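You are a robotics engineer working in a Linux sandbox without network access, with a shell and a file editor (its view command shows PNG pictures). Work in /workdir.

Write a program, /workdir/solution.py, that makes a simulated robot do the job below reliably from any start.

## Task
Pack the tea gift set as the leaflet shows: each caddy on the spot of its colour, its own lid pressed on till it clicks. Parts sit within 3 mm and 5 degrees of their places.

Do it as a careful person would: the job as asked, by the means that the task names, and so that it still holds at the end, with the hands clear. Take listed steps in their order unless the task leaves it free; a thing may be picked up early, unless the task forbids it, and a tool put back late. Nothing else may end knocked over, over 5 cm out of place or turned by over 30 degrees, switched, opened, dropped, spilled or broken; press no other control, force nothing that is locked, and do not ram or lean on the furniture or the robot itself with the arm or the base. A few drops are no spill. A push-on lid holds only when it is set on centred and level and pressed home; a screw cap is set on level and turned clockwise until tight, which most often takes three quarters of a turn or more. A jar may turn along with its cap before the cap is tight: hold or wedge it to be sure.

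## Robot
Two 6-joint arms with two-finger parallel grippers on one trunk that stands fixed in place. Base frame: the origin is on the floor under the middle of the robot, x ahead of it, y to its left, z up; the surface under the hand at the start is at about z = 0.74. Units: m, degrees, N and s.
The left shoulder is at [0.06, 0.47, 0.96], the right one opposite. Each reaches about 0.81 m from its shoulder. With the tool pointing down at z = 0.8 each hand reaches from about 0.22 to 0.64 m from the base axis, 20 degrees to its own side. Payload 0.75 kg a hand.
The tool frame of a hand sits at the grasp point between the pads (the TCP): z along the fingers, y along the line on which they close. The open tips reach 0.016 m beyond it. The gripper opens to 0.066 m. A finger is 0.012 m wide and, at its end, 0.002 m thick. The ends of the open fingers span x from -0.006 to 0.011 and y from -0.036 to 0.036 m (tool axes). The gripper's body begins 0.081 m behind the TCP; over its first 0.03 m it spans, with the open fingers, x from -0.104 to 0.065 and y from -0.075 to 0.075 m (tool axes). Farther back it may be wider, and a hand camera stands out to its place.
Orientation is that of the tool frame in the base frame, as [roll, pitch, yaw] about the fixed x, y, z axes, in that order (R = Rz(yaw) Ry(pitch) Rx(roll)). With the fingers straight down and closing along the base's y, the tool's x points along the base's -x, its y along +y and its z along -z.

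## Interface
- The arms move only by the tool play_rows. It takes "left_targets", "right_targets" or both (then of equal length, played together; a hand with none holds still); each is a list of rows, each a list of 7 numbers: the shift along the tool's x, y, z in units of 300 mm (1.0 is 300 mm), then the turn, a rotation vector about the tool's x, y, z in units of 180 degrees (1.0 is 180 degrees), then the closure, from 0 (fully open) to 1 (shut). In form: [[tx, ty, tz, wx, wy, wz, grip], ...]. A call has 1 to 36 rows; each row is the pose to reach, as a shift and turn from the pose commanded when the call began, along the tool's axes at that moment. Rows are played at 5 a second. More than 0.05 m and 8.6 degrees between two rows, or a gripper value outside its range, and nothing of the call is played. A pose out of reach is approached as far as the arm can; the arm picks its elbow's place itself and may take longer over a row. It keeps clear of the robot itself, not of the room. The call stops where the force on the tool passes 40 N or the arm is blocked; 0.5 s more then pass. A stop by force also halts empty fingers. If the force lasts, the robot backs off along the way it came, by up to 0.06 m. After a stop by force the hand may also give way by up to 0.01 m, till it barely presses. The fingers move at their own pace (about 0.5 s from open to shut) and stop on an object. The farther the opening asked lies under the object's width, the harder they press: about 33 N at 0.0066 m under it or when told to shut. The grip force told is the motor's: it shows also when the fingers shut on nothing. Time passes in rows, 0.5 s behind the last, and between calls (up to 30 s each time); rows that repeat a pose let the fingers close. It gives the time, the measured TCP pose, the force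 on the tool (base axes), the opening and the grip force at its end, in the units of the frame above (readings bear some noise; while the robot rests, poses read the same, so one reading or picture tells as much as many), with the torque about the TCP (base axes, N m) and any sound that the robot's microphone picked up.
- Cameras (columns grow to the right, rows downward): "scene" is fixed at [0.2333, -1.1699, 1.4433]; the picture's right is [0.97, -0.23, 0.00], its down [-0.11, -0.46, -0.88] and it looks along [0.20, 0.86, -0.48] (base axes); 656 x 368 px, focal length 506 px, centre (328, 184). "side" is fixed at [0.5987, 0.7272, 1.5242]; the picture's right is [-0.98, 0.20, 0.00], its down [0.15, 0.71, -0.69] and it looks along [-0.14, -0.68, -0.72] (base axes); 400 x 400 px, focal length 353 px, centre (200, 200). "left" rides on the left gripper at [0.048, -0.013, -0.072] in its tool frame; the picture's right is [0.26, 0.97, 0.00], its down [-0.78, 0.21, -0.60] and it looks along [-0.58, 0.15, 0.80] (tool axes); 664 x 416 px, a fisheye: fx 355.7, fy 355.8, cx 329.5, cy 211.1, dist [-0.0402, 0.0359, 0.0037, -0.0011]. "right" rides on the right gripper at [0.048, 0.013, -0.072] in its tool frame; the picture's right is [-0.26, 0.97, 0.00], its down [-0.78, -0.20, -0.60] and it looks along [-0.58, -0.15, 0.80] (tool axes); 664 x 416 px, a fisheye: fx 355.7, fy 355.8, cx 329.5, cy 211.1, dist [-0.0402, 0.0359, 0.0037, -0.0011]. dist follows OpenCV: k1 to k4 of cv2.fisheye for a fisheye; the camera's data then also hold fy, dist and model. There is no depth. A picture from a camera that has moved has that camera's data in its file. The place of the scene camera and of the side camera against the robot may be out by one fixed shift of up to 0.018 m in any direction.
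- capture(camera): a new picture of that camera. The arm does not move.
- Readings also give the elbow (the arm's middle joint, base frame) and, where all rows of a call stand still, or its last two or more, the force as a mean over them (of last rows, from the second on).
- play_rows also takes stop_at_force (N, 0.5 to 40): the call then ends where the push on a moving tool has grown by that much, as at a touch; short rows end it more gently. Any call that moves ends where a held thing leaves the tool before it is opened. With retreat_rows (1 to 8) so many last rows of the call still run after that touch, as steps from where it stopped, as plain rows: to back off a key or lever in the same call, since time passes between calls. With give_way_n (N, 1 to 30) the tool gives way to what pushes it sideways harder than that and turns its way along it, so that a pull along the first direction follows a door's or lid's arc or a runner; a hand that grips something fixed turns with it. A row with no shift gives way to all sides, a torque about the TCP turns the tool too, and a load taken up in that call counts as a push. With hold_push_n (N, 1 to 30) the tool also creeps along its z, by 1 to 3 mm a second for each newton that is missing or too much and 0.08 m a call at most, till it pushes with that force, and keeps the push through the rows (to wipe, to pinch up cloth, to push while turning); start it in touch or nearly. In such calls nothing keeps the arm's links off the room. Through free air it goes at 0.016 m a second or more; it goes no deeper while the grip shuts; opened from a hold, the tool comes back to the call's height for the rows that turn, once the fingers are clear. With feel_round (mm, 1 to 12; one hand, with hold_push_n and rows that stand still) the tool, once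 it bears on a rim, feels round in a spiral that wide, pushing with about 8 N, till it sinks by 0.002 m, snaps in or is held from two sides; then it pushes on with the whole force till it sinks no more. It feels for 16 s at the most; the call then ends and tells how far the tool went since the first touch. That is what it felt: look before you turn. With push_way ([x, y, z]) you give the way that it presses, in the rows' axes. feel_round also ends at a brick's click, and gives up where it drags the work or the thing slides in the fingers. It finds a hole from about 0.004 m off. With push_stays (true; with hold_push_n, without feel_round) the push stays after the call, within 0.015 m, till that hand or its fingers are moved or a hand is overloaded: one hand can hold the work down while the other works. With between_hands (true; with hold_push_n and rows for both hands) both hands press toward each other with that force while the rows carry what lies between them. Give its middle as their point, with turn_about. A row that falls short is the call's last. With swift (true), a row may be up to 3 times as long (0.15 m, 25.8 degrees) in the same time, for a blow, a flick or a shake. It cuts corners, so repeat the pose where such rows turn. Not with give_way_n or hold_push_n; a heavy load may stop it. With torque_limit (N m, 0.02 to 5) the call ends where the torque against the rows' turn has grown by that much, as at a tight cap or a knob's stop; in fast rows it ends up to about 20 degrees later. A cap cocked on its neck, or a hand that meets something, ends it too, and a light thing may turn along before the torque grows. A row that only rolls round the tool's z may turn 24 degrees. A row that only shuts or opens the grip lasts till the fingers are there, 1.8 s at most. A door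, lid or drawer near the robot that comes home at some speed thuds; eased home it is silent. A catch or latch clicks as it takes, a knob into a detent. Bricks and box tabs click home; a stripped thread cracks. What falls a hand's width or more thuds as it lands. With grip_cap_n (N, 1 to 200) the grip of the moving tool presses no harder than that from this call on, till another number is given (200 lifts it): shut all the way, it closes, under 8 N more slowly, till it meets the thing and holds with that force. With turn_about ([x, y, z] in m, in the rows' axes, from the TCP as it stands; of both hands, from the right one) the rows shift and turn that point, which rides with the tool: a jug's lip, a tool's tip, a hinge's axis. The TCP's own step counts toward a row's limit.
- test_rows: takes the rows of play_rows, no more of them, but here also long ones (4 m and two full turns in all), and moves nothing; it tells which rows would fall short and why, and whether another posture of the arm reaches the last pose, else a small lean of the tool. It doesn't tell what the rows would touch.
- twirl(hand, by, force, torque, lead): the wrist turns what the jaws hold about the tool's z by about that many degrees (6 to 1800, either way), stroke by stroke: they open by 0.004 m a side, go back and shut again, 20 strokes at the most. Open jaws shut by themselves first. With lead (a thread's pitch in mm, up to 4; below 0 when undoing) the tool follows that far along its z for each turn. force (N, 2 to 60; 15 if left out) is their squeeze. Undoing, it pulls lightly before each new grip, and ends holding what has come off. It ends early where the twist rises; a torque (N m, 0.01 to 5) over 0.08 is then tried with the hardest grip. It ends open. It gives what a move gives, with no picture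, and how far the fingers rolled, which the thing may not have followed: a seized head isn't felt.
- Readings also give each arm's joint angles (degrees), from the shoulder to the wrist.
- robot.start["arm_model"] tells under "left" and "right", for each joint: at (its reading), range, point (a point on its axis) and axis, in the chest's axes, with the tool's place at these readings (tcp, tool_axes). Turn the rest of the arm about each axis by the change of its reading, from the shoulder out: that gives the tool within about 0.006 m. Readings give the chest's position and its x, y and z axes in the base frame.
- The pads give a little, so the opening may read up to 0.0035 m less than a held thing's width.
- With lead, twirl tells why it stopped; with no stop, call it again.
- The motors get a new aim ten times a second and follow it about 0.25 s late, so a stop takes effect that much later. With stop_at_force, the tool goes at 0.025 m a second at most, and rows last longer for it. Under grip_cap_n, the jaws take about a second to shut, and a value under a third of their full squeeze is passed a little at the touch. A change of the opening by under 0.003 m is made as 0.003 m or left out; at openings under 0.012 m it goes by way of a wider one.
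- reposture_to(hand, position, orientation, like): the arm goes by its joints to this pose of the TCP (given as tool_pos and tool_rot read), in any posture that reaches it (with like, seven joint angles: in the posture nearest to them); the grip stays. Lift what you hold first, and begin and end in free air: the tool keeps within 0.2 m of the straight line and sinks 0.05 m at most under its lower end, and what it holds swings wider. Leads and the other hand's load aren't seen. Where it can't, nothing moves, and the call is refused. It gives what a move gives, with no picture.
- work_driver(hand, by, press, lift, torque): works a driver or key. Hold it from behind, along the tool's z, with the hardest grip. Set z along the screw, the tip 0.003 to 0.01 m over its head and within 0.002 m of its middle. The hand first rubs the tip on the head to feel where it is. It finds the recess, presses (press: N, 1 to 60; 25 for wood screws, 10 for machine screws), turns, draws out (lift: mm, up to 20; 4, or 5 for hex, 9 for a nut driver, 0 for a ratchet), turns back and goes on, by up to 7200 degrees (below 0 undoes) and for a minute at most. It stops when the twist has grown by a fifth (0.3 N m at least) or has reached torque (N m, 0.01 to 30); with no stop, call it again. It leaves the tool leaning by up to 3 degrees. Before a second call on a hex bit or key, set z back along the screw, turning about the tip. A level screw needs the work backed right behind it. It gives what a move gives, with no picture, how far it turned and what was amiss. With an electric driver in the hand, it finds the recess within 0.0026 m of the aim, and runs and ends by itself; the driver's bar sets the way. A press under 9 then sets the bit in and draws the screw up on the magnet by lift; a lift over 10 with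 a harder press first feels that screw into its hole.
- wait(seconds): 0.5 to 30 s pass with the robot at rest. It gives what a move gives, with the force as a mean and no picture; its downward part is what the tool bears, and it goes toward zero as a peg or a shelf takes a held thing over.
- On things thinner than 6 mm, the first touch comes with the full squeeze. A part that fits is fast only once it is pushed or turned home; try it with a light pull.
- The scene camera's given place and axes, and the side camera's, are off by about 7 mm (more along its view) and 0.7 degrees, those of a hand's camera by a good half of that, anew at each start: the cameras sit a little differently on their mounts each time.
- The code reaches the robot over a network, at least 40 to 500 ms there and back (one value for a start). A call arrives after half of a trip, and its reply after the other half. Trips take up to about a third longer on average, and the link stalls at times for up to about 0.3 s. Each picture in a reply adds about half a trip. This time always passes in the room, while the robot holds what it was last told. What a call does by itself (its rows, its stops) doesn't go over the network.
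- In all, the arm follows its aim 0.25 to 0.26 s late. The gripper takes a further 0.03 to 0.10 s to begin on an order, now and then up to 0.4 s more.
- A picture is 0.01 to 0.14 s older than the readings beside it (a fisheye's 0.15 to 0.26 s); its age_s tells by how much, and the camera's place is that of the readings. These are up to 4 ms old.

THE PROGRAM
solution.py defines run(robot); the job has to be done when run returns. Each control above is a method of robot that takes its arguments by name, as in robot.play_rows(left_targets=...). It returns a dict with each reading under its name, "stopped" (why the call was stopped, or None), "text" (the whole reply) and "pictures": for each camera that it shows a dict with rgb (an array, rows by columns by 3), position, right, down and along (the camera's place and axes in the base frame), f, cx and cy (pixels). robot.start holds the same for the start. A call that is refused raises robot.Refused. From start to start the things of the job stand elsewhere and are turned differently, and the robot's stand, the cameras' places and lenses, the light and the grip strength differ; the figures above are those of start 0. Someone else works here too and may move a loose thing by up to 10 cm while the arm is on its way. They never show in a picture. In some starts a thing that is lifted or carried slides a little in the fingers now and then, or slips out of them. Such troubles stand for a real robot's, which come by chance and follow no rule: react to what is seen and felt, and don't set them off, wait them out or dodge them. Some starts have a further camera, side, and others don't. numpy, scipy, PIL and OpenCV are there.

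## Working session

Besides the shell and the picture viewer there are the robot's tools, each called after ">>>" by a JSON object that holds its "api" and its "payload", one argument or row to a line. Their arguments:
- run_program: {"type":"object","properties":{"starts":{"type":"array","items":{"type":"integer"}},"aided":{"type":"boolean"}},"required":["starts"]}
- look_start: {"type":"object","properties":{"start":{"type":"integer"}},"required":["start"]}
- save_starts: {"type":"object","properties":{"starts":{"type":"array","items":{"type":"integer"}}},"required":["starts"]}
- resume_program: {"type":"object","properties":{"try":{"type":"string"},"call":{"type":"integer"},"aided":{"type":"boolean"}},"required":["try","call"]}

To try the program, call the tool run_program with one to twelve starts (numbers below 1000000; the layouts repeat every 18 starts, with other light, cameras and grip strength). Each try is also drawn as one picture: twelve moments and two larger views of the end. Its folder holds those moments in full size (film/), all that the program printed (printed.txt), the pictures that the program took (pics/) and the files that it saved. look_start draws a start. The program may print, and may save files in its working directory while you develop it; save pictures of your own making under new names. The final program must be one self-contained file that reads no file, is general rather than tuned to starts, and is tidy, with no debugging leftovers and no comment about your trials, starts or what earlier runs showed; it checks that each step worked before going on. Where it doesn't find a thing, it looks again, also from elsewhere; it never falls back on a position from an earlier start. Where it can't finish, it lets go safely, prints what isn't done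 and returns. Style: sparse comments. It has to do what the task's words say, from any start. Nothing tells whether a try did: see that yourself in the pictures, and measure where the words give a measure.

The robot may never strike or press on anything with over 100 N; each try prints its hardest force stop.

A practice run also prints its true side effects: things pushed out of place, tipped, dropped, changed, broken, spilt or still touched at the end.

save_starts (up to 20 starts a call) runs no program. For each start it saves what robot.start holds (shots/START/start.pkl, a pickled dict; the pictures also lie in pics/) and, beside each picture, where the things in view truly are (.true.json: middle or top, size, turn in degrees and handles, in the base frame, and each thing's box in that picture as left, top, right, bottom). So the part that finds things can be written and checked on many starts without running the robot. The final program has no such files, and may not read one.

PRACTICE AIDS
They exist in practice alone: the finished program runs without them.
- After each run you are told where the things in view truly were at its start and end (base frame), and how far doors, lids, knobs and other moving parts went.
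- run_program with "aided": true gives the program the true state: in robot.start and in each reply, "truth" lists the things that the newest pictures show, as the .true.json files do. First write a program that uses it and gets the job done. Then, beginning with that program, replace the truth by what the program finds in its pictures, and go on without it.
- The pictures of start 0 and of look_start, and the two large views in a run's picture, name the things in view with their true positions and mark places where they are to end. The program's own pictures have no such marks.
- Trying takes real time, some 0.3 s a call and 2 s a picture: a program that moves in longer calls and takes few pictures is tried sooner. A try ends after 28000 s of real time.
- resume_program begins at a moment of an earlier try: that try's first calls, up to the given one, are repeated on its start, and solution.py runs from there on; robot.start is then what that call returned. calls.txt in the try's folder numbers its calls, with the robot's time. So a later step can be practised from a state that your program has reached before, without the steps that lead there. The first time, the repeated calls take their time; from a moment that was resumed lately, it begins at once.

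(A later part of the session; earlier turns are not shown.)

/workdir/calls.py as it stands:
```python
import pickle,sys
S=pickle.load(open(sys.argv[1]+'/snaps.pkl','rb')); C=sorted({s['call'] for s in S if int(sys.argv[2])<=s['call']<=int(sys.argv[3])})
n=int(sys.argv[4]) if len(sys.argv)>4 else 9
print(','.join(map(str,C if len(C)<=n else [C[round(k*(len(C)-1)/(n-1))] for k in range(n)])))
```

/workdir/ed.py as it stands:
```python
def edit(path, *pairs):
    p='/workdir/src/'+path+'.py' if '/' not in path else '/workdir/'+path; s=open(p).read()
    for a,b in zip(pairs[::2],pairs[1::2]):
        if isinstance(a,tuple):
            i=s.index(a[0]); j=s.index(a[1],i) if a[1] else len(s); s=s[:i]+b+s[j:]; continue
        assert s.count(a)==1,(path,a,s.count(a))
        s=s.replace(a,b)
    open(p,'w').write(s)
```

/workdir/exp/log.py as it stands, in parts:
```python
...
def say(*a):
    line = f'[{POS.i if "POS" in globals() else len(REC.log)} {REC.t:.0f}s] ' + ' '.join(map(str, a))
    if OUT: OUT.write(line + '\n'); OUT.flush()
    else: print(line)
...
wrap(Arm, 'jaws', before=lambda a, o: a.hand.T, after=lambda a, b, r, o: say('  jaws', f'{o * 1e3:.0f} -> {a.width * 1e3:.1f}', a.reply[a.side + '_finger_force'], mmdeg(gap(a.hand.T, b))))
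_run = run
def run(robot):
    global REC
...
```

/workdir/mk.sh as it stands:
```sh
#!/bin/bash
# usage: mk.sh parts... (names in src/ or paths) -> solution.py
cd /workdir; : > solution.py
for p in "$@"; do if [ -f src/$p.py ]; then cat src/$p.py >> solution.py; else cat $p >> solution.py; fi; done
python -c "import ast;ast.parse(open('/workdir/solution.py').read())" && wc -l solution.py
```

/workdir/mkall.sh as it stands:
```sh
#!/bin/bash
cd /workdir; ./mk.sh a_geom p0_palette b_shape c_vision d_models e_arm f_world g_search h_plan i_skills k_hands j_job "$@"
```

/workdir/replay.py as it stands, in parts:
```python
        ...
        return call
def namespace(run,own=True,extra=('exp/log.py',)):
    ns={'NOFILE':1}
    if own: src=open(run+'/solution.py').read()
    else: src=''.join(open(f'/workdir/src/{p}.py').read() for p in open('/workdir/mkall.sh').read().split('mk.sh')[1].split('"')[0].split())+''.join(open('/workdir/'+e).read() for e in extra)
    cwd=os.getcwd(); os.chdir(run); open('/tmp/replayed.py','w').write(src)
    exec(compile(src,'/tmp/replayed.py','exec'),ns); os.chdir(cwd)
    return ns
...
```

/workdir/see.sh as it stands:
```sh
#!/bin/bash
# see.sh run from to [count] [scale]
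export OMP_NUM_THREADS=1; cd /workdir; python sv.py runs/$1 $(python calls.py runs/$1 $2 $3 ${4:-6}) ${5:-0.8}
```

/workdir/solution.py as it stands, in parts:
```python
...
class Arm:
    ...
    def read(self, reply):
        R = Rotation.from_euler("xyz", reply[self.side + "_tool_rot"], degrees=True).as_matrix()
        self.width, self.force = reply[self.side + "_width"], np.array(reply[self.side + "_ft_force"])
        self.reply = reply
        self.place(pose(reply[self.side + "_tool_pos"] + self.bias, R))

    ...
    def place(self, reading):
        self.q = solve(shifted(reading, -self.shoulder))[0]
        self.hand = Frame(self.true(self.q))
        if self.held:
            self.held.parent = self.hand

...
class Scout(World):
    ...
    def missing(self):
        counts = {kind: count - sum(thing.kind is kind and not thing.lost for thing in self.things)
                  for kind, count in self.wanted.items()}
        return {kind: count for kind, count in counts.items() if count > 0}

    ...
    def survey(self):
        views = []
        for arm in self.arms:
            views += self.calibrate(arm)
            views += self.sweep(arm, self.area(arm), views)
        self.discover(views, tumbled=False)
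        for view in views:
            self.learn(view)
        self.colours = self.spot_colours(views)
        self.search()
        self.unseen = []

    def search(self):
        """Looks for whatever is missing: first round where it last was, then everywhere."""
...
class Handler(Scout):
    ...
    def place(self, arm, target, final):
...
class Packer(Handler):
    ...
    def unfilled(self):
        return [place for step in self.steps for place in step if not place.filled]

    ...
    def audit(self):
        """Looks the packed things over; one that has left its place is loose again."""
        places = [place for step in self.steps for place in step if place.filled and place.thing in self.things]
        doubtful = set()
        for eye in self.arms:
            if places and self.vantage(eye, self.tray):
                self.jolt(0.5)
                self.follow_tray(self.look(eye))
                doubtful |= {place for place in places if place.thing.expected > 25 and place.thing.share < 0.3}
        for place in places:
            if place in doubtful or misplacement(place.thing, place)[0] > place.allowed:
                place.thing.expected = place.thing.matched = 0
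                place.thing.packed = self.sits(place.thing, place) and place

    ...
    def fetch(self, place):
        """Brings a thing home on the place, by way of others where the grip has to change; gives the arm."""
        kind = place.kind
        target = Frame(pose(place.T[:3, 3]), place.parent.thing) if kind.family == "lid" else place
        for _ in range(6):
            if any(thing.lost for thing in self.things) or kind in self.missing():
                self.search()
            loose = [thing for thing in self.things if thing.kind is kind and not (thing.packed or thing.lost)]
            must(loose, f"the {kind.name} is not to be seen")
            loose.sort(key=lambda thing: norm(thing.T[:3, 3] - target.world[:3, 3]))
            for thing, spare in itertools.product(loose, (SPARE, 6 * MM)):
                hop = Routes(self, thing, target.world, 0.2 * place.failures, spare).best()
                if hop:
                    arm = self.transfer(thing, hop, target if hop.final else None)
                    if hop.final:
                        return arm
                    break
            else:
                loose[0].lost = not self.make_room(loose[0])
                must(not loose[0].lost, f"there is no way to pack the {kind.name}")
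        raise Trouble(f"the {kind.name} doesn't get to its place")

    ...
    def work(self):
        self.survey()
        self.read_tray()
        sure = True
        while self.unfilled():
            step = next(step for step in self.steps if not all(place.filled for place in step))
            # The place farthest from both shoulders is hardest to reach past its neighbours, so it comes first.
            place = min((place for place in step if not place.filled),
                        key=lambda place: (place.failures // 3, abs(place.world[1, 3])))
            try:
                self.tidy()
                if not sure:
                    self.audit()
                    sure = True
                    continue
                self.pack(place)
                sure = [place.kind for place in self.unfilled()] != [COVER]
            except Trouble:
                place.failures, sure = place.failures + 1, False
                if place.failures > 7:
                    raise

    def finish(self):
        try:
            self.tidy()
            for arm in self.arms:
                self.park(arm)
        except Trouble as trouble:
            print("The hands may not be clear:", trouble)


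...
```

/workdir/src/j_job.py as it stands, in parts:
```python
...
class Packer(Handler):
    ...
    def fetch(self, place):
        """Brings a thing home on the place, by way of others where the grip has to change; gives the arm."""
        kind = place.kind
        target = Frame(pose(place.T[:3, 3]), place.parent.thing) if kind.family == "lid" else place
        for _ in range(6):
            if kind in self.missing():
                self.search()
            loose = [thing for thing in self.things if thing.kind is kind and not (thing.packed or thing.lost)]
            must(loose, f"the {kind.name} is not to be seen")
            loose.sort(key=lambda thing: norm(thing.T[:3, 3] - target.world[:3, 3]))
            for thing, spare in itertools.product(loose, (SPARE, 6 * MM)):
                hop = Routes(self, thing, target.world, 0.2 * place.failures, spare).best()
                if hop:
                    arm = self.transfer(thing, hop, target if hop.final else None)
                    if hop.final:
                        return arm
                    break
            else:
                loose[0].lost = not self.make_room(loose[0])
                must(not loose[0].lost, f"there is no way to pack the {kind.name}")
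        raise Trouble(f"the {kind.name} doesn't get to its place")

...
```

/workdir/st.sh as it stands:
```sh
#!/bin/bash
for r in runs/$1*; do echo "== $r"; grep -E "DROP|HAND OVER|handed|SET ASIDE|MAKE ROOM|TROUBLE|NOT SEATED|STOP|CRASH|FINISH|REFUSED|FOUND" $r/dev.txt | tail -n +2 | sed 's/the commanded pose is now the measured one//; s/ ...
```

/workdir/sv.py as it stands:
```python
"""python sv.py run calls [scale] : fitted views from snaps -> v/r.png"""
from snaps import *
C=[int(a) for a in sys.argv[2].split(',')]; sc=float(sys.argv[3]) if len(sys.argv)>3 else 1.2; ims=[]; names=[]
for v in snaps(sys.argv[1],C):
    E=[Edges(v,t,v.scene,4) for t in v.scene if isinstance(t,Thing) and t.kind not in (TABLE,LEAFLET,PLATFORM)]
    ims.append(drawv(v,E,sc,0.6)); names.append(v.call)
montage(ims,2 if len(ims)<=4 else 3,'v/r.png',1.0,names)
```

```bash
cd /workdir && export OMP_NUM_THREADS=1; python - <<'E'
from ed import edit
edit('j_job',
'''                    self.search()
                    self.audit()
''','''                    self.audit()
''',
'''            if kind in self.missing():
                self.search()
''','''            if any(thing.lost for thing in self.things) or kind in self.missing():
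                self.search()
''',
'''        places = [place for step in self.steps for place in step if place.filled and place.thing in self.things]
''','''        if any(thing.lost for thing in self.things):
            self.search()
        places = [place for step in self.steps for place in step if place.filled and place.thing in self.things]
''')
edit('exp/log.py',"_run = run\n","_work = Packer.work\ndef work(w):\n    try: _work(w)\n    except Trouble: raise\n    except Exception:\n        say('CRASH', ' / '.join(l.strip() for l in traceback.format_exc().split('\\n') if 'File' in l or l[:1] not in ' ')[-700:]); raise\nPacker.work = work\n_run = run\n")
edit('j_job','''    except Trouble as trouble:
        print(f"Stopped, as {trouble}. Not packed:", ", ".join(p.kind.name for p in packer.unfilled()) or "anything")
''','''    except Exception as trouble:
        undone = ", ".join(place.kind.name for place in packer.unfilled()) or "the whole set"
        print(f"Stopped: {trouble}. Not packed: {undone}.")
''')
E
./mkall.sh exp/log.py exp/drop.py; python -c "
import ast;ast.parse(open('solution.py').read())"; python - <<'E'
print([s for s in range(1060,1100) if (s//18)%10==9])
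E
```

```text
2542 solution.py
[1062, 1063, 1064, 1065, 1066, 1067, 1068, 1069, 1070, 1071, 1072, 1073, 1074, 1075, 1076, 1077, 1078, 1079]
```

>>> {"api": "run_program", "payload": {
  "starts": [1062,1063,1068,1069,1079,2002,2003,2007,2008,2013],
  "aided": true
}}

```text
start 1062: the program ran to its end; ended at 1393 s after 679 calls; force stops 0; side effects: none; picture: runs/027_start1062/film.png
truly, at the start (base frame, m): long divider middle [0.485, -0.22, 0.765], turned 0.0 degrees; short divider middle [0.33, -0.02, 0.765], turned -90.0 degrees; short divider middle [0.37, -0.02, 0.765], turned -90.0 degrees; short divider middle [0.41, -0.02, 0.765], turned -90.0 degrees; green tea caddy middle [0.518, 0.427, 0.778], turned -141.0 degrees; tea cup middle [0.639, 0.237, 0.773], turned 40.0 degrees; blue tea caddy middle [0.525, 0.28, 0.778], turned -90.0 degrees; tea cup middle [0.525, 0.195, 0.773], turned -90.0 degrees; orange tea caddy middle [0.619, 0.444, 0.775], turned 30.0 degrees; tea cup middle [0.431, 0.208, 0.773], turned 61.0 degrees; black tea caddy middle [0.423, 0.378, 0.778], turned -74.0 degrees; tea cup middle [0.31, 0.414, 0.773], turned 24.0 degrees; case cover middle [0.487, -0.41, 0.803], turned -1.0 degrees; green caddy lid middle [0.597, 0.329, 0.756], turned 73.0 degrees; blue caddy lid middle [0.325, 0.342, 0.756], turned -86.0 degrees; orange caddy lid middle [0.355, 0.186, 0.756], turned -81.0 degrees
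truly, at the end (base frame, m): long divider middle [0.539, -0.02, 0.773], turned 90.0 degrees; short divider middle [0.54, -0.087, 0.773], turned -180.0 degrees; short divider middle [0.539, 0.046, 0.773], turned 0.0 degrees; short divider middle [0.54, -0.02, 0.773], turned -180.0 degrees; green tea caddy middle [0.57, 0.079, 0.786], turned 178.0 degrees; tea cup middle [0.507, 0.079, 0.781], turned 10.0 degrees; blue tea caddy middle [0.573, 0.012, 0.786], turned -150.0 degrees; tea cup middle [0.508, 0.012, 0.781], turned -104.0 degrees; orange tea caddy middle [0.573, -0.053, 0.786], turned -57.0 degrees; tea cup middle [0.507, -0.052, 0.781], turned 16.0 degrees; black tea caddy middle [0.57, -0.119, 0.786], turned -128.0 degrees; tea cup middle [0.507, -0.119, 0.781], turned -21.0 degrees; case cover middle [0.539, -0.021, 0.811], turned 90.0 degrees; green caddy lid middle [0.57, 0.079, 0.812], turned 62.0 degrees; blue caddy lid middle [0.573, 0.012, 0.812], turned 170.0 degrees; orange caddy lid middle [0.573, -0.053, 0.812], turned 174.0 degrees

start 1063: the program ran to its end; ended at 1311 s after 646 calls; force stops 0; side effects: none; picture: runs/027_start1063/film.png
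truly, at the start (base frame, m): long divider middle [0.485, -0.27, 0.765], turned 0.0 degrees; short divider middle [0.33, -0.07, 0.765], turned -90.0 degrees; short divider middle [0.37, -0.07, 0.765], turned -90.0 degrees; short divider middle [0.41, -0.07, 0.765], turned -90.0 degrees; green tea caddy middle [0.445, 0.267, 0.778], turned 146.0 degrees; tea cup middle [0.603, 0.164, 0.773], turned 12.0 degrees; blue tea caddy middle [0.679, 0.299, 0.775], turned -165.0 degrees; tea cup middle [0.399, 0.438, 0.763], turned -15.0 degrees; orange tea caddy middle [0.441, 0.151, 0.778], turned -26.0 degrees; tea cup middle [0.381, 0.043, 0.773], turned 75.0 degrees; black tea caddy middle [0.321, 0.222, 0.778], turned -15.0 degrees; tea cup middle [0.345, -0.186, 0.773], turned 54.0 degrees; case cover middle [0.518, -0.457, 0.803], turned 172.0 degrees; green caddy lid middle [0.534, 0.313, 0.756], turned -122.0 degrees; blue caddy lid middle [0.466, 0.4, 0.752], turned -1.0 degrees; orange caddy lid middle [0.579, 0.395, 0.753], turned 111.0 degrees
truly, at the end (base frame, m): long divider middle [0.539, -0.07, 0.773], turned 90.0 degrees; short divider middle [0.539, -0.136, 0.773], turned 180.0 degrees; short divider middle [0.54, -0.07, 0.773], turned 180.0 degrees; short divider middle [0.54, -0.004, 0.773], turned 0.0 degrees; green tea caddy middle [0.573, 0.028, 0.786], turned 90.0 degrees; tea cup middle [0.507, 0.028, 0.781], turned -2.0 degrees; blue tea caddy middle [0.571, -0.037, 0.786], turned 149.0 degrees; tea cup middle [0.507, -0.169, 0.781], turned -158.0 degrees; orange tea caddy middle [0.57, -0.102, 0.786], turned -39.0 degrees; tea cup middle [0.506, -0.037, 0.781], turned 60.0 degrees; black tea caddy middle [0.569, -0.17, 0.786], turned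 -33.0 degrees; tea cup middle [0.506, -0.103, 0.781], turned 81.0 degrees; case cover middle [0.54, -0.071, 0.811], turned -90.0 degrees; green caddy lid middle [0.573, 0.028, 0.812], turned 179.0 degrees; blue caddy lid middle [0.571, -0.037, 0.812], turned -135.0 degrees; orange caddy lid middle [0.57, -0.102, 0.812], turned -46.0 degrees

start 1068: the program ran to its end; ended at 1204 s after 606 calls; force stops 0; side effects: none; picture: runs/027_start1068/film.png
truly, at the start (base frame, m): long divider middle [0.485, -0.32, 0.765], turned 0.0 degrees; short divider middle [0.33, -0.12, 0.765], turned -90.0 degrees; short divider middle [0.37, -0.12, 0.765], turned -90.0 degrees; short divider middle [0.41, -0.12, 0.765], turned -90.0 degrees; green tea caddy middle [0.531, 0.121, 0.778], turned 15.0 degrees; tea cup middle [0.634, 0.095, 0.773], turned 38.0 degrees; blue tea caddy middle [0.528, 0.345, 0.775], turned 176.0 degrees; tea cup middle [0.618, 0.35, 0.765], turned -116.0 degrees; orange tea caddy middle [0.405, -0.011, 0.778], turned -6.0 degrees; tea cup middle [0.445, 0.095, 0.773], turned -90.0 degrees; black tea caddy middle [0.335, 0.124, 0.778], turned 39.0 degrees; tea cup middle [0.333, 0.051, 0.773], turned -4.0 degrees; case cover middle [0.45, -0.524, 0.803], turned 33.0 degrees; green caddy lid middle [0.661, 0.19, 0.756], turned 169.0 degrees; blue caddy lid middle [0.349, 0.214, 0.756], turned 155.0 degrees; orange caddy lid middle [0.49, 0.198, 0.756], turned 160.0 degrees
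truly, at the end (base frame, m): long divider middle [0.539, -0.12, 0.773], turned 90.0 degrees; short divider middle [0.539, -0.187, 0.773], turned -180.0 degrees; short divider middle [0.538, -0.121, 0.773], turned -180.0 degrees; short divider middle [0.538, -0.055, 0.773], turned -180.0 degrees; green tea caddy middle [0.572, -0.022, 0.786], turned 74.0 degrees; tea cup middle [0.506, -0.153, 0.781], turned 24.0 degrees; blue tea caddy middle [0.57, -0.087, 0.786], turned 102.0 degrees; tea cup middle [0.506, -0.219, 0.781], turned 169.0 degrees; orange tea caddy middle [0.569, -0.155, 0.786], turned -7.0 degrees; tea cup middle [0.507, -0.022, 0.781], turned -90.0 degrees; black tea caddy middle [0.566, -0.221, 0.786], turned 19.0 degrees; tea cup middle [0.506, -0.088, 0.781], turned -19.0 degrees; case cover middle [0.54, -0.121, 0.811], turned 90.0 degrees; green caddy lid middle [0.572, -0.022, 0.812], turned 168.0 degrees; blue caddy lid middle [0.57, -0.087, 0.812], turned 114.0 degrees; orange caddy lid middle [0.569, -0.155, 0.812], turned 99.0 degrees

start 1069: the program ran to its end; ended at 1213 s after 606 calls; force stops 0; side effects: none; picture: runs/027_start1069/film.png
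truly, at the start (base frame, m): long divider middle [0.535, -0.32, 0.765], turned 0.0 degrees; short divider middle [0.38, -0.12, 0.765], turned -90.0 degrees; short divider middle [0.42, -0.12, 0.765], turned -90.0 degrees; short divider middle [0.46, -0.12, 0.765], turned -90.0 degrees; green tea caddy middle [0.655, 0.18, 0.778], turned -90.0 degrees; tea cup middle [0.667, 0.08, 0.773], turned 178.0 degrees; blue tea caddy middle [0.647, 0.344, 0.775], turned -85.0 degrees; tea cup middle [0.575, 0.095, 0.773], turned -90.0 degrees; orange tea caddy middle [0.469, 0.016, 0.778], turned 156.0 degrees; tea cup middle [0.443, 0.108, 0.773], turned -90.0 degrees; black tea caddy middle [0.357, 0.191, 0.778], turned 90.0 degrees; tea cup middle [0.366, 0.086, 0.773], turned -36.0 degrees; case cover middle [0.587, -0.532, 0.803], turned 113.0 degrees; green caddy lid middle [0.692, 0.262, 0.756], turned -159.0 degrees; blue caddy lid middle [0.546, 0.235, 0.756], turned 57.0 degrees; orange caddy lid middle [0.471, 0.254, 0.756], turned 7.0 degrees
truly, at the end (base frame, m): long divider middle [0.589, -0.12, 0.773], turned 90.0 degrees; short divider middle [0.589, -0.186, 0.773], turned 180.0 degrees; short divider middle [0.589, -0.12, 0.773], turned -180.0 degrees; short divider middle [0.589, -0.054, 0.773], turned 180.0 degrees; green tea caddy middle [0.623, -0.022, 0.786], turned -150.0 degrees; tea cup middle [0.557, -0.087, 0.781], turned 178.0 degrees; blue tea caddy middle [0.621, -0.086, 0.786], turned -130.0 degrees; tea cup middle [0.557, -0.022, 0.781], turned -105.0 degrees; orange tea caddy middle [0.622, -0.147, 0.786], turned 168.0 degrees; tea cup middle [0.556, -0.154, 0.781], turned -102.0 degrees; black tea caddy middle [0.622, -0.22,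 0.786], turned 75.0 degrees; tea cup middle [0.557, -0.22, 0.781], turned -51.0 degrees; case cover middle [0.589, -0.12, 0.811], turned -90.0 degrees; green caddy lid middle [0.623, -0.022, 0.812], turned 157.0 degrees; blue caddy lid middle [0.621, -0.086, 0.812], turned 42.0 degrees; orange caddy lid middle [0.622, -0.147, 0.812], turned -11.0 degrees

start 1079: the program ran to its end; ended at 1436 s after 690 calls; force stops 0; side effects: none; picture: runs/027_start1079/film.png
truly, at the start (base frame, m): long divider middle [0.535, -0.17, 0.765], turned 0.0 degrees; short divider middle [0.38, 0.03, 0.765], turned -90.0 degrees; short divider middle [0.42, 0.03, 0.765], turned -90.0 degrees; short divider middle [0.46, 0.03, 0.765], turned -90.0 degrees; green tea caddy middle [0.535, 0.245, 0.778], turned -110.0 degrees; tea cup middle [0.669, 0.286, 0.773], turned -15.0 degrees; blue tea caddy middle [0.575, 0.33, 0.778], turned -90.0 degrees; tea cup middle [0.368, 0.166, 0.773], turned 103.0 degrees; orange tea caddy middle [0.483, 0.323, 0.778], turned -162.0 degrees; tea cup middle [0.471, 0.532, 0.764], turned 179.0 degrees; black tea caddy middle [0.363, 0.356, 0.778], turned 161.0 degrees; tea cup middle [0.415, 0.245, 0.773], turned -90.0 degrees; case cover middle [0.507, -0.379, 0.803], turned -136.0 degrees; green caddy lid middle [0.594, 0.423, 0.756], turned 71.0 degrees; blue caddy lid middle [0.696, 0.486, 0.753], turned -35.0 degrees; orange caddy lid middle [0.506, 0.405, 0.756], turned 58.0 degrees
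truly, at the end (base frame, m): long divider middle [0.586, 0.03, 0.773], turned 89.0 degrees; short divider middle [0.586, 0.096, 0.773], turned -1.0 degrees; short divider middle [0.584, -0.036, 0.773], turned 179.0 degrees; short divider middle [0.585, 0.03, 0.773], turned -1.0 degrees; green tea caddy middle [0.62, 0.128, 0.786], turned -109.0 degrees; tea cup middle [0.551, -0.068, 0.781], turned -106.0 degrees; blue tea caddy middle [0.62, 0.062, 0.786], turned -30.0 degrees; tea cup middle [0.552, -0.003, 0.781], turned -172.0 degrees; orange tea caddy middle [0.618, -0.003, 0.786], turned 60.0 degrees; tea cup middle [0.554, 0.129, 0.781], turned -44.0 degrees; black tea caddy middle [0.616, -0.07, 0.786], turned 114.0 degrees; tea cup middle [0.553, 0.063, 0.781], turned -76.0 degrees; case cover middle [0.586, 0.03, 0.811], turned -91.0 degrees; green caddy lid middle [0.62, 0.128, 0.812], turned 45.0 degrees; blue caddy lid middle [0.62, 0.062, 0.812], turned -97.0 degrees; orange caddy lid middle [0.618, -0.003, 0.812], turned -64.0 degrees

start 2002: the program ran to its end; ended at 1375 s after 585 calls; force stops 0; side effects: none; picture: runs/027_start2002/film.png
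truly, at the start (base frame, m): long divider middle [0.485, -0.22, 0.765], turned 0.0 degrees; short divider middle [0.33, -0.02, 0.765], turned -90.0 degrees; short divider middle [0.37, -0.02, 0.765], turned -90.0 degrees; short divider middle [0.41, -0.02, 0.765], turned -90.0 degrees; green tea caddy middle [0.592, 0.28, 0.778], turned 1.0 degrees; tea cup middle [0.633, 0.198, 0.773], turned 177.0 degrees; blue tea caddy middle [0.644, 0.361, 0.778], turned -146.0 degrees; tea cup middle [0.517, 0.235, 0.773], turned -25.0 degrees; orange tea caddy middle [0.568, 0.444, 0.775], turned 83.0 degrees; tea cup middle [0.425, 0.261, 0.773], turned 140.0 degrees; black tea caddy middle [0.316, 0.099, 0.778], turned 166.0 degrees; tea cup middle [0.33, 0.173, 0.773], turned 163.0 degrees; case cover middle [0.434, -0.406, 0.803], turned -121.0 degrees; green caddy lid middle [0.652, 0.447, 0.752], turned -28.0 degrees; blue caddy lid middle [0.518, 0.319, 0.756], turned 14.0 degrees; orange caddy lid middle [0.331, 0.25, 0.756], turned -71.0 degrees
truly, at the end (base frame, m): long divider middle [0.538, -0.02, 0.773], turned 90.0 degrees; short divider middle [0.538, -0.086, 0.773], turned -180.0 degrees; short divider middle [0.539, 0.046, 0.773], turned 0.0 degrees; short divider middle [0.538, -0.02, 0.773], turned 180.0 degrees; green tea caddy middle [0.572, 0.08, 0.786], turned -27.0 degrees; tea cup middle [0.507, -0.052, 0.781], turned 162.0 degrees; blue tea caddy middle [0.571, 0.015, 0.786], turned -176.0 degrees; tea cup middle [0.506, 0.013, 0.781], turned -40.0 degrees; orange tea caddy middle [0.571, -0.053, 0.786], turned -6.0 degrees; tea cup middle [0.506, 0.079, 0.781], turned 125.0 degrees; black tea caddy middle [0.571, -0.119, 0.786], turned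 151.0 degrees; tea cup middle [0.506, -0.119, 0.781], turned 58.0 degrees; case cover middle [0.538, -0.02, 0.811], turned 90.0 degrees; green caddy lid middle [0.572, 0.08, 0.812], turned -121.0 degrees; blue caddy lid middle [0.571, 0.015, 0.812], turned 89.0 degrees; orange caddy lid middle [0.571, -0.053, 0.812], turned -42.0 degrees

start 2003: the program ran to its end; ended at 1172 s after 556 calls; force stops 0; side effects: none; picture: runs/027_start2003/film.png
truly, at the start (base frame, m): long divider middle [0.485, -0.22, 0.765], turned 0.0 degrees; short divider middle [0.33, -0.02, 0.765], turned -90.0 degrees; short divider middle [0.37, -0.02, 0.765], turned -90.0 degrees; short divider middle [0.41, -0.02, 0.765], turned -90.0 degrees; green tea caddy middle [0.615, 0.31, 0.778], turned -131.0 degrees; tea cup middle [0.638, 0.199, 0.773], turned 134.0 degrees; blue tea caddy middle [0.346, 0.369, 0.778], turned 169.0 degrees; tea cup middle [0.478, 0.186, 0.773], turned -76.0 degrees; orange tea caddy middle [0.445, 0.28, 0.778], turned -90.0 degrees; tea cup middle [0.394, 0.105, 0.773], turned -23.0 degrees; black tea caddy middle [0.414, 0.453, 0.773], turned -55.0 degrees; tea cup middle [0.349, 0.249, 0.773], turned 43.0 degrees; case cover middle [0.509, -0.43, 0.803], turned 77.0 degrees; green caddy lid middle [0.622, 0.435, 0.755], turned -96.0 degrees; blue caddy lid middle [0.509, 0.425, 0.756], turned 95.0 degrees; orange caddy lid middle [0.309, 0.144, 0.756], turned -59.0 degrees
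truly, at the end (base frame, m): long divider middle [0.538, -0.021, 0.773], turned 90.0 degrees; short divider middle [0.538, -0.087, 0.773], turned 180.0 degrees; short divider middle [0.538, 0.045, 0.773], turned 0.0 degrees; short divider middle [0.538, -0.021, 0.773], turned 180.0 degrees; green tea caddy middle [0.572, 0.077, 0.786], turned -162.0 degrees; tea cup middle [0.506, 0.078, 0.781], turned 118.0 degrees; blue tea caddy middle [0.572, 0.012, 0.786], turned 78.0 degrees; tea cup middle [0.506, -0.054, 0.781], turned 13.0 degrees; orange tea caddy middle [0.573, -0.054, 0.786], turned -135.0 degrees; tea cup middle [0.506, 0.013, 0.781], turned -23.0 degrees; black tea caddy middle [0.571, -0.12, 0.786], turned -145.0 degrees; tea cup middle [0.505, -0.12, 0.781], turned 13.0 degrees; case cover middle [0.538, -0.022, 0.811], turned -90.0 degrees; green caddy lid middle [0.572, 0.077, 0.812], turned -134.0 degrees; blue caddy lid middle [0.572, 0.012, 0.812], turned -40.0 degrees; orange caddy lid middle [0.573, -0.054, 0.812], turned -90.0 degrees

start 2007: the program ran to its end; ended at 1136 s after 542 calls; force stops 0; side effects: none; picture: runs/027_start2007/film.png
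truly, at the start (base frame, m): long divider middle [0.485, -0.22, 0.765], turned 0.0 degrees; short divider middle [0.33, -0.02, 0.765], turned -90.0 degrees; short divider middle [0.37, -0.02, 0.765], turned -90.0 degrees; short divider middle [0.41, -0.02, 0.765], turned -90.0 degrees; green tea caddy middle [0.593, 0.291, 0.778], turned 87.0 degrees; tea cup middle [0.631, 0.169, 0.773], turned -163.0 degrees; blue tea caddy middle [0.516, 0.316, 0.778], turned -173.0 degrees; tea cup middle [0.553, 0.482, 0.763], turned 3.0 degrees; orange tea caddy middle [0.366, 0.12, 0.778], turned 5.0 degrees; tea cup middle [0.507, 0.175, 0.773], turned 66.0 degrees; black tea caddy middle [0.399, 0.428, 0.778], turned 6.0 degrees; tea cup middle [0.448, 0.356, 0.773], turned 93.0 degrees; case cover middle [0.524, -0.356, 0.803], turned -20.0 degrees; green caddy lid middle [0.647, 0.381, 0.756], turned -159.0 degrees; blue caddy lid middle [0.352, 0.289, 0.756], turned 25.0 degrees; orange caddy lid middle [0.471, 0.439, 0.754], turned -164.0 degrees
truly, at the end (base frame, m): long divider middle [0.538, -0.021, 0.773], turned 90.0 degrees; short divider middle [0.538, -0.087, 0.773], turned 180.0 degrees; short divider middle [0.538, 0.045, 0.773], turned 0.0 degrees; short divider middle [0.539, -0.021, 0.773], turned 180.0 degrees; green tea caddy middle [0.572, 0.078, 0.786], turned 57.0 degrees; tea cup middle [0.505, -0.053, 0.781], turned -178.0 degrees; blue tea caddy middle [0.572, 0.011, 0.786], turned -98.0 degrees; tea cup middle [0.505, -0.119, 0.781], turned -121.0 degrees; orange tea caddy middle [0.571, -0.053, 0.786], turned -10.0 degrees; tea cup middle [0.507, 0.013, 0.781], turned 51.0 degrees; black tea caddy middle [0.571, -0.119, 0.786], turned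 -54.0 degrees; tea cup middle [0.507, 0.078, 0.781], turned 62.0 degrees; case cover middle [0.538, -0.022, 0.811], turned 90.0 degrees; green caddy lid middle [0.572, 0.078, 0.812], turned 171.0 degrees; blue caddy lid middle [0.572, 0.011, 0.812], turned 85.0 degrees; orange caddy lid middle [0.571, -0.053, 0.812], turned 76.0 degrees

start 2008: the program ran to its end; ended at 1245 s after 551 calls; force stops 0; side effects: none; picture: runs/027_start2008/film.png
truly, at the start (base frame, m): long divider middle [0.485, -0.22, 0.765], turned 0.0 degrees; short divider middle [0.33, -0.02, 0.765], turned -90.0 degrees; short divider middle [0.37, -0.02, 0.765], turned -90.0 degrees; short divider middle [0.41, -0.02, 0.765], turned -90.0 degrees; green tea caddy middle [0.651, 0.332, 0.778], turned -41.0 degrees; tea cup middle [0.662, 0.236, 0.773], turned 81.0 degrees; blue tea caddy middle [0.355, 0.122, 0.778], turned -80.0 degrees; tea cup middle [0.637, 0.424, 0.773], turned -153.0 degrees; orange tea caddy middle [0.518, 0.192, 0.778], turned 57.0 degrees; tea cup middle [0.408, 0.219, 0.773], turned 35.0 degrees; black tea caddy middle [0.307, 0.289, 0.778], turned -119.0 degrees; tea cup middle [0.326, 0.207, 0.773], turned 85.0 degrees; case cover middle [0.479, -0.442, 0.803], turned -136.0 degrees; green caddy lid middle [0.553, 0.365, 0.756], turned -45.0 degrees; blue caddy lid middle [0.445, 0.437, 0.754], turned 30.0 degrees; orange caddy lid middle [0.406, 0.328, 0.756], turned -13.0 degrees
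truly, at the end (base frame, m): long divider middle [0.539, -0.021, 0.773], turned 90.0 degrees; short divider middle [0.538, -0.086, 0.773], turned 180.0 degrees; short divider middle [0.538, 0.046, 0.773], turned 0.0 degrees; short divider middle [0.538, -0.021, 0.773], turned 180.0 degrees; green tea caddy middle [0.572, 0.078, 0.786], turned -71.0 degrees; tea cup middle [0.507, 0.078, 0.781], turned 52.0 degrees; blue tea caddy middle [0.572, 0.012, 0.786], turned -62.0 degrees; tea cup middle [0.505, -0.119, 0.781], turned 132.0 degrees; orange tea caddy middle [0.571, -0.053, 0.786], turned 13.0 degrees; tea cup middle [0.506, 0.013, 0.781], turned 5.0 degrees; black tea caddy middle [0.572, -0.119, 0.786], turned -134.0 degrees; tea cup middle [0.506, -0.053, 0.781], turned 160.0 degrees; case cover middle [0.538, -0.021, 0.811], turned 90.0 degrees; green caddy lid middle [0.572, 0.078, 0.812], turned -75.0 degrees; blue caddy lid middle [0.572, 0.012, 0.812], turned -105.0 degrees; orange caddy lid middle [0.571, -0.053, 0.812], turned 33.0 degrees

start 2013: the program ran to its end; ended at 354 s after 131 calls; force stops 0; side effects: tea long is still touched; picture: runs/027_start2013/film.png
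truly, at the start (base frame, m): long divider middle [0.485, -0.22, 0.765], turned 0.0 degrees; short divider middle [0.33, -0.02, 0.765], turned -90.0 degrees; short divider middle [0.37, -0.02, 0.765], turned -90.0 degrees; short divider middle [0.41, -0.02, 0.765], turned -90.0 degrees; green tea caddy middle [0.626, 0.309, 0.778], turned 163.0 degrees; tea cup middle [0.605, 0.195, 0.773], turned -90.0 degrees; blue tea caddy middle [0.45, 0.285, 0.778], turned -174.0 degrees; tea cup middle [0.6, 0.474, 0.764], turned -10.0 degrees; orange tea caddy middle [0.309, 0.127, 0.778], turned 97.0 degrees; tea cup middle [0.445, 0.195, 0.773], turned -90.0 degrees; black tea caddy middle [0.351, 0.301, 0.778], turned -6.0 degrees; tea cup middle [0.365, 0.195, 0.773], turned -90.0 degrees; case cover middle [0.584, -0.363, 0.803], turned 176.0 degrees; green caddy lid middle [0.624, 0.392, 0.756], turned -88.0 degrees; blue caddy lid middle [0.525, 0.365, 0.756], turned 90.0 degrees; orange caddy lid middle [0.524, 0.219, 0.756], turned -157.0 degrees
truly, at the end (base frame, m): long divider middle [0.539, -0.014, 0.823], turned 101.0 degrees; short divider middle [0.33, -0.02, 0.765], turned -90.0 degrees; short divider middle [0.37, -0.02, 0.765], turned -90.0 degrees; short divider middle [0.41, -0.02, 0.765], turned -90.0 degrees; green tea caddy middle [0.626, 0.309, 0.778], turned 163.0 degrees; tea cup middle [0.605, 0.195, 0.773], turned -90.0 degrees; blue tea caddy middle [0.45, 0.285, 0.778], turned -173.0 degrees; tea cup middle [0.6, 0.474, 0.764], turned -10.0 degrees; orange tea caddy middle [0.309, 0.127, 0.778], turned 97.0 degrees; tea cup middle [0.443, 0.199, 0.773], turned -95.0 degrees; black tea caddy middle [0.351, 0.301, 0.778], turned -6.0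 degrees; tea cup middle [0.365, 0.195, 0.773], turned -90.0 degrees; case cover middle [0.584, -0.363, 0.803], turned 176.0 degrees; green caddy lid middle [0.624, 0.392, 0.756], turned -88.0 degrees; blue caddy lid middle [0.525, 0.365, 0.756], turned 90.0 degrees; orange caddy lid middle [0.524, 0.219, 0.756], turned -157.0 degrees
Stopped: the long divider can't be put down. Not packed: long divider, short divider, short divider, short divider, green caddy, blue caddy, orange caddy, black caddy, green lid, blue lid, orange lid, black lid, cup, cup, cup, cup, cover.
The hands may not be clear: the long divider can't be put down
```

```bash
cd /workdir; ./st.sh 027 150 14 | grep -v "^.*FINISH" ; sed -n '/PICK long/,$p' runs/027_start2013/dev.txt | cut -c1-150 | head -70
```

```text
== runs/027_start1062
[178 432s] TROUBLE something has moved
[182 440s] FOUND [('orange c', 662, 482, 0)] missing [] 4s
[321 714s] TROUBLE the fingers missed the blue caddy
[463 962s] TROUBLE the fingers missed the black caddy
[628 1272s] DROP cover row 21 of 29 at [536. -31. 960.]
[628 1272s] TROUBLE the right arm was stopped on its way
[635 1288s] FOUND [('cover', 527, -32, 13)] missing [] 9s
== runs/027_start1063
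[164 373s] TROUBLE something has moved
[170 386s] FOUND [('blue cad', 705, 264, 0)] missing [] 1s
[485 946s] STOP row 8 (right hand): the held thing left the tool; 
[485 946s] TROUBLE the right arm was stopped on its way
[492 959s] FOUND [('cup', 390, -207, 88)] missing [] 1s
[508 1005s] STOP row 8 (right hand): the held thing left the tool; 
[508 1005s] TROUBLE the right arm was stopped on its way
[513 1013s] FOUND [('cup', 408, -213, 0)] missing [] 0s
[603 1205s] DROP cover row 31 of 36 at [538. -72. 950.]
[603 1205s] TROUBLE the right arm was stopped on its way
[610 1217s] FOUND [('cover', 523, -81, 17)] missing [] 7s
== runs/027_start1068
[284 573s] TROUBLE something has moved
[292 585s] FOUND [('blue lid', 370, 155, 0)] missing [] 1s
[559 1094s] DROP cover row 22 of 28 at [ 539. -117.  943.]
[559 1094s] TROUBLE the right arm was stopped on its way
[566 1107s] FOUND [('cover', 519, -135, 17)] missing [] 9s
== runs/027_start1069
[473 915s] STOP row 8 (right hand): the held thing left the tool; 
[473 915s] TROUBLE the right arm was stopped on its way
[481 934s] FOUND [('cup', 446, 88, 0)] missing [] 1s
[535 1050s] DROP cover row 31 of 36 at [ 582. -223. 1069.]
[535 1050s] TROUBLE the right arm was stopped on its way
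[542 1063s] FOUND [] missing ['cover'] 8s
[561 1111s] FOUND [('cover', 625, -262, 28)] missing [] 12s
== runs/027_start1079
[84 198s] TROUBLE the long divider doesn't go in
[184 408s] NOT SEATED short divider [4.1 0.2 2.1] 44/53 est-true [ 5.9  1.3 -0.2] tilt 0.2/0
[184 408s] TROUBLE the short divider doesn't sit in its place
[258 592s] TROUBLE something has moved
[264 607s] FOUND [('orange c', 392, 304, 0)] missing [] 4s
[641 1317s] DROP cover row 31 of 36 at [578.  33. 947.]
[641 1317s] TROUBLE the right arm was stopped on its way
[649 1340s] FOUND [('cover', 585, 28, 0)] missing [] 8s
== runs/027_start2002
[211 532s] TROUBLE something has moved
[217 544s] FOUND [('green ca', 609, 342, 0)] missing [] 1s
[340 823s] NOT SEATED orange caddy [4.2 0.1 0. ] 42/52 est-true [ 1.1 -0.4  1.8] tilt 0.0/0
[340 823s] TROUBLE the orange caddy doesn't sit in its place
[386 924s] TROUBLE the black lid needs another grip
== runs/027_start2003
[355 750s] TROUBLE something has moved
[361 762s] FOUND [('green li', 667, 493, 1)] missing [] 1s
== runs/027_start2007
== runs/027_start2008
[109 289s] TROUBLE something has moved
[115 301s] FOUND [('blue cad', 413, 54, 0)] missing [] 1s
== runs/027_start2013
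[56 156s] STOP row 18 (right hand): the held thing left the tool; 
[56 156s] TROUBLE the right arm was stopped on its way
[63 169s] FOUND [('long div', 531, -149, 109)] missing [] 9s
[63 169s] MAKE ROOM long divider
[63 169s] TROUBLE there is no way to pack the long divider
[69 192s] FOUND [('long div', 531, -148, 91)] missing [] 7s
[79 222s] HAND OVER long divider
[93 260s]  handed over
[106 296s] TROUBLE the long divider doesn't go in
[131 354s] SET ASIDE long divider
[131 354s] SET ASIDE long divider
[46 101s] PICK long divider right lean 20 x -33 cost 0.8  open 19 tilt 0 final at [ 477. -224.  765.] q [ 37.  29. 107. -24.  28.  59.]
[47 136s]  vantage right long divider True [ 461. -295.  870.]
[48 136s]  watch 146/148 moved [-0.1  0.1  0.  -0.   0.  -0. ] est-true [-0.2 -0.3  0.1] tilt 0.0/0
[50 144s]  watch 141/146 moved [ 0.   0.1  0.   0.1  0.  -0. ] est-true [-0.2 -0.2  0.1] tilt 0.2/0
[52 146s]  watch 123/130 moved [-0.1  0.1  0.   0.1 -0.   0. ] est-true [-0.3 -0.2  0.1] tilt 0.3/0
[53 148s]   settle 1 [ 0.6 -0.7] [-0.1 -0.1  0.1]
[54 149s]   jaws -5 -> 2.1 22.8 [ 0.4  0.1  0.4 -0.   0.  -0. ]
[55 151s]  hold 123/130 moved [0. 0. 0. 0. 0. 0.] w 2.1 est-true [-0.3 -0.5 -0.3] tilt 0.3/0
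[56 156s] STOP play_rows stopped in row 18 (right hand): the held thing left the tool; the commanded pose is now the measured one
[56 156s] TEXT stopped in row 18 (right hand): the held thing left the tool; the commanded pose is now the measured one
[56 156s] TROUBLE the right arm was stopped on its way
[63 169s] FOUND [('long div', 531, -149, 109)] missing [] 9s
[63 169s]  truth [('long divi', 539, -145, 750, 90), ('tea cup', 600, 474, 764, 87)]
[63 169s] AUDIT []
[63 169s] MAKE ROOM long divider
[63 169s] TROUBLE there is no way to pack the long divider
[69 192s] FOUND [('long div', 531, -148, 91)] missing [] 7s
[69 192s]  truth [('long divi', 539, -145, 750, 90), ('tea cup', 600, 474, 764, 87)]
[69 192s] AUDIT []
[69 192s] PICK long divider right lean 90 x -91 cost 0.0 HANDOVER open 48 tilt 91 final at [ 531. -148.  751.] q [38. 42. 83.  0. 54. 25.]
[70 206s]  vantage right long divider True [ 537. -183.  872.]
[71 206s]  watch 125/130 moved [ 0.6 -0.3 -0.9  3.1  1.2  0.1] est-true [-23.2  -4.6   0.7] tilt 88.0/90
[73 212s]  watch 133/137 moved [-0.8 -0.1  0.4 -3.4 -0.4 -0.3] est-true [-23.9  -4.6   0.1] tilt 91.4/90
[75 215s]  watch 134/140 moved [-0.2  0.1  0.7 -0.8 -0.7  0.1] est-true [-24.1  -4.4   0.5] tilt 92.3/90
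[76 218s]   settle 1 [ 1.1 -0.1] [0.1 0.2 0.2]
[77 219s]   press 2 [ 0.4 -0.8  0.1  0.1 -0.   0.3] F [0.61, 0.05, 9.32] q [38. 43. 82. -1. 54. 26.]
[78 221s]   jaws 24 -> 31.0 22.4 [-0.2  1.4 -0.1  0.1 -0.1  0.3]
[79 222s]  hold 134/140 moved [0. 0. 0. 0. 0. 0.] w 31.0 est-true [-25.4  -4.6  -0.5] tilt 92.3/90
[79 222s] HAND OVER long divider
[81 237s]  vantage left long divider True [406. 220. 988.]
[82 237s]  hold 100/150 moved [-1.9 -1.6 -0.3  1.8 -0.4  0.6] w 31.0 est-true [24.3  7.4 -1.1] tilt 51.0/47
[84 244s]  hold 120/139 moved [ 2.  -3.6  0.8 -2.7 -0.   1.8] w 31.0 est-true [24.7  4.9 -4.1] tilt 47.7/47
[86 249s]   settle 2 [ 1.1 -0.5] [-0.2  0.  -0.2]
[87 249s]  hold 131/154 moved [-0.5  0.1  0.9 -0.5  0.1  0.1] w 31.0 est-true [24.9  4.8 -4.3] tilt 47.3/47
[89 255s]   settle 2 [ 0.8 -0.8] [0.2 0.2 0.1]
[90 256s]   jaws -5 -> 2.3 22.9 [-0.2  0.2 -0.2  0.1  0.1  0.1]
[91 258s]   jaws 47 -> 46.9 0.0 [-0.7  0.4 -2.4 -0.1  0.1  0. ]
[93 260s]  hold 186/198 moved [ 1.  -0.4 -4.9  0.2 -2.2 -0.1] w 2.3 est-true [23.3  6.3  0.5] tilt 48.1/48
[93 260s]  handed over
[96 279s]  vantage right long divider True [ 391. -106.  920.]
[97 279s]  hold 100/141 moved [-2.3  0.2  4.8 -0.1 -3.9  0.2] w 2.1 est-true [ 0.1 -6.5 -0.4] tilt 3.9/4
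[103 291s]   settle 6 [ 0.6 -0.5] [ 0.1 -0.2 -0.1]
[104 291s]  hold 117/156 moved [-0.4 -0.  -0.3  0.   0.2 -0. ] w 2.1 est-true [ 1.1 -6.5 -0.7] tilt 0.3/0
[106 296s]  hold 118/152 moved [ 1.5  0.  -1.   0.   2.6 -0. ] w 2.1 est-true [ 1.1 -7.5 -0.3] tilt 3.5/3
[106 296s] TROUBLE the long divider doesn't go in
[107 299s]   settle 1 [0.9 1. ] [-0.1 -0.3 -0.2]
[110 312s]  vantage right long divider True [363. -99. 930.]
[111 312s]  hold 129/163 moved [ 0.3  0.   0.4  0.   0.7 -0. ] w 2.1 est-true [ 0.9 -6.5 -0.4] tilt 0.4/1
[113 316s]   settle 2 [ 0.6 -1. ] [-0.1  0.   0.1]
[114 316s]  hold 128/160 moved [ 0.2 -0.  -0.1  0.   0.  -0. ] w 2.1 est-true [ 1.1 -6.8 -0.9] tilt 0.1/0
[116 320s]  hold 120/149 moved [ 1.9 -0.  -1.   0.   2.5 -0. ] w 2.1 est-true [ 0.9 -6.5 -0.4] tilt 3.1/3
[116 320s] TROUBLE the long divider doesn't go in
[117 323s]   settle 1 [ 1.4 -2. ] [0.2 0.3 0. ]
[120 336s]  vantage right long divider True [430. -84. 885.]
[121 336s]  hold 124/169 moved [ 0.7 -0.1 -0.3  0.   0.8 -0.1] w 2.1 est-true [ 1.  -6.9 -0.8] tilt 0.8/1
[127 346s]   settle 6 [0.8 0.6] [-0.1 -0.3 -0.1]
[128 346s]  hold 131/172 moved [-0.4  0.   0.4 -0.  -0.4 -0. ] w 2.1 est-true [ 1.5 -6.5 -0.1] tilt 0.3/0
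[130 350s]  hold 130/185 moved [ 2.   0.  -1.5  0.   3.   0.1] w 2.1 est-true [ 0.5 -6.4 -0.6] tilt 3.0/3
[130 350s] TROUBLE the long divider doesn't go in
[131 354s]   settle 1 [0.4 1.3] [-0.3 -0.2  0. ]
[131 354s] SET ASIDE long divider
[131 354s] SET ASIDE long divider
[131 354s] SET ASIDE long divider
[131 354s] SET ASIDE long divider
[131 354s] SET ASIDE long divider
[131 354s] FINISH MB 613 unfilled ['long divider', 'short divider', 'short divider', 'short divider', 'green caddy', 'blue caddy', 'orange caddy', 'bl
[131 354s] SET ASIDE long divider
```

```bash
cd /workdir && export OMP_NUM_THREADS=1; ./see.sh 027_start2013 55 131 16 0.6; sed -n 54,60p runs/027_start2013/calls.txt | cut -c1-200; tail -1 runs/027_start2013/dev.txt | cut -c250-
```

```text
54 149.0 s play_rows
55 150.7 s play_rows
56 155.6 s play_rows
57 156.7 s reposture_to
58 159.7 s play_rows
59 159.8 s capture
60 166.2 s play_rows
```

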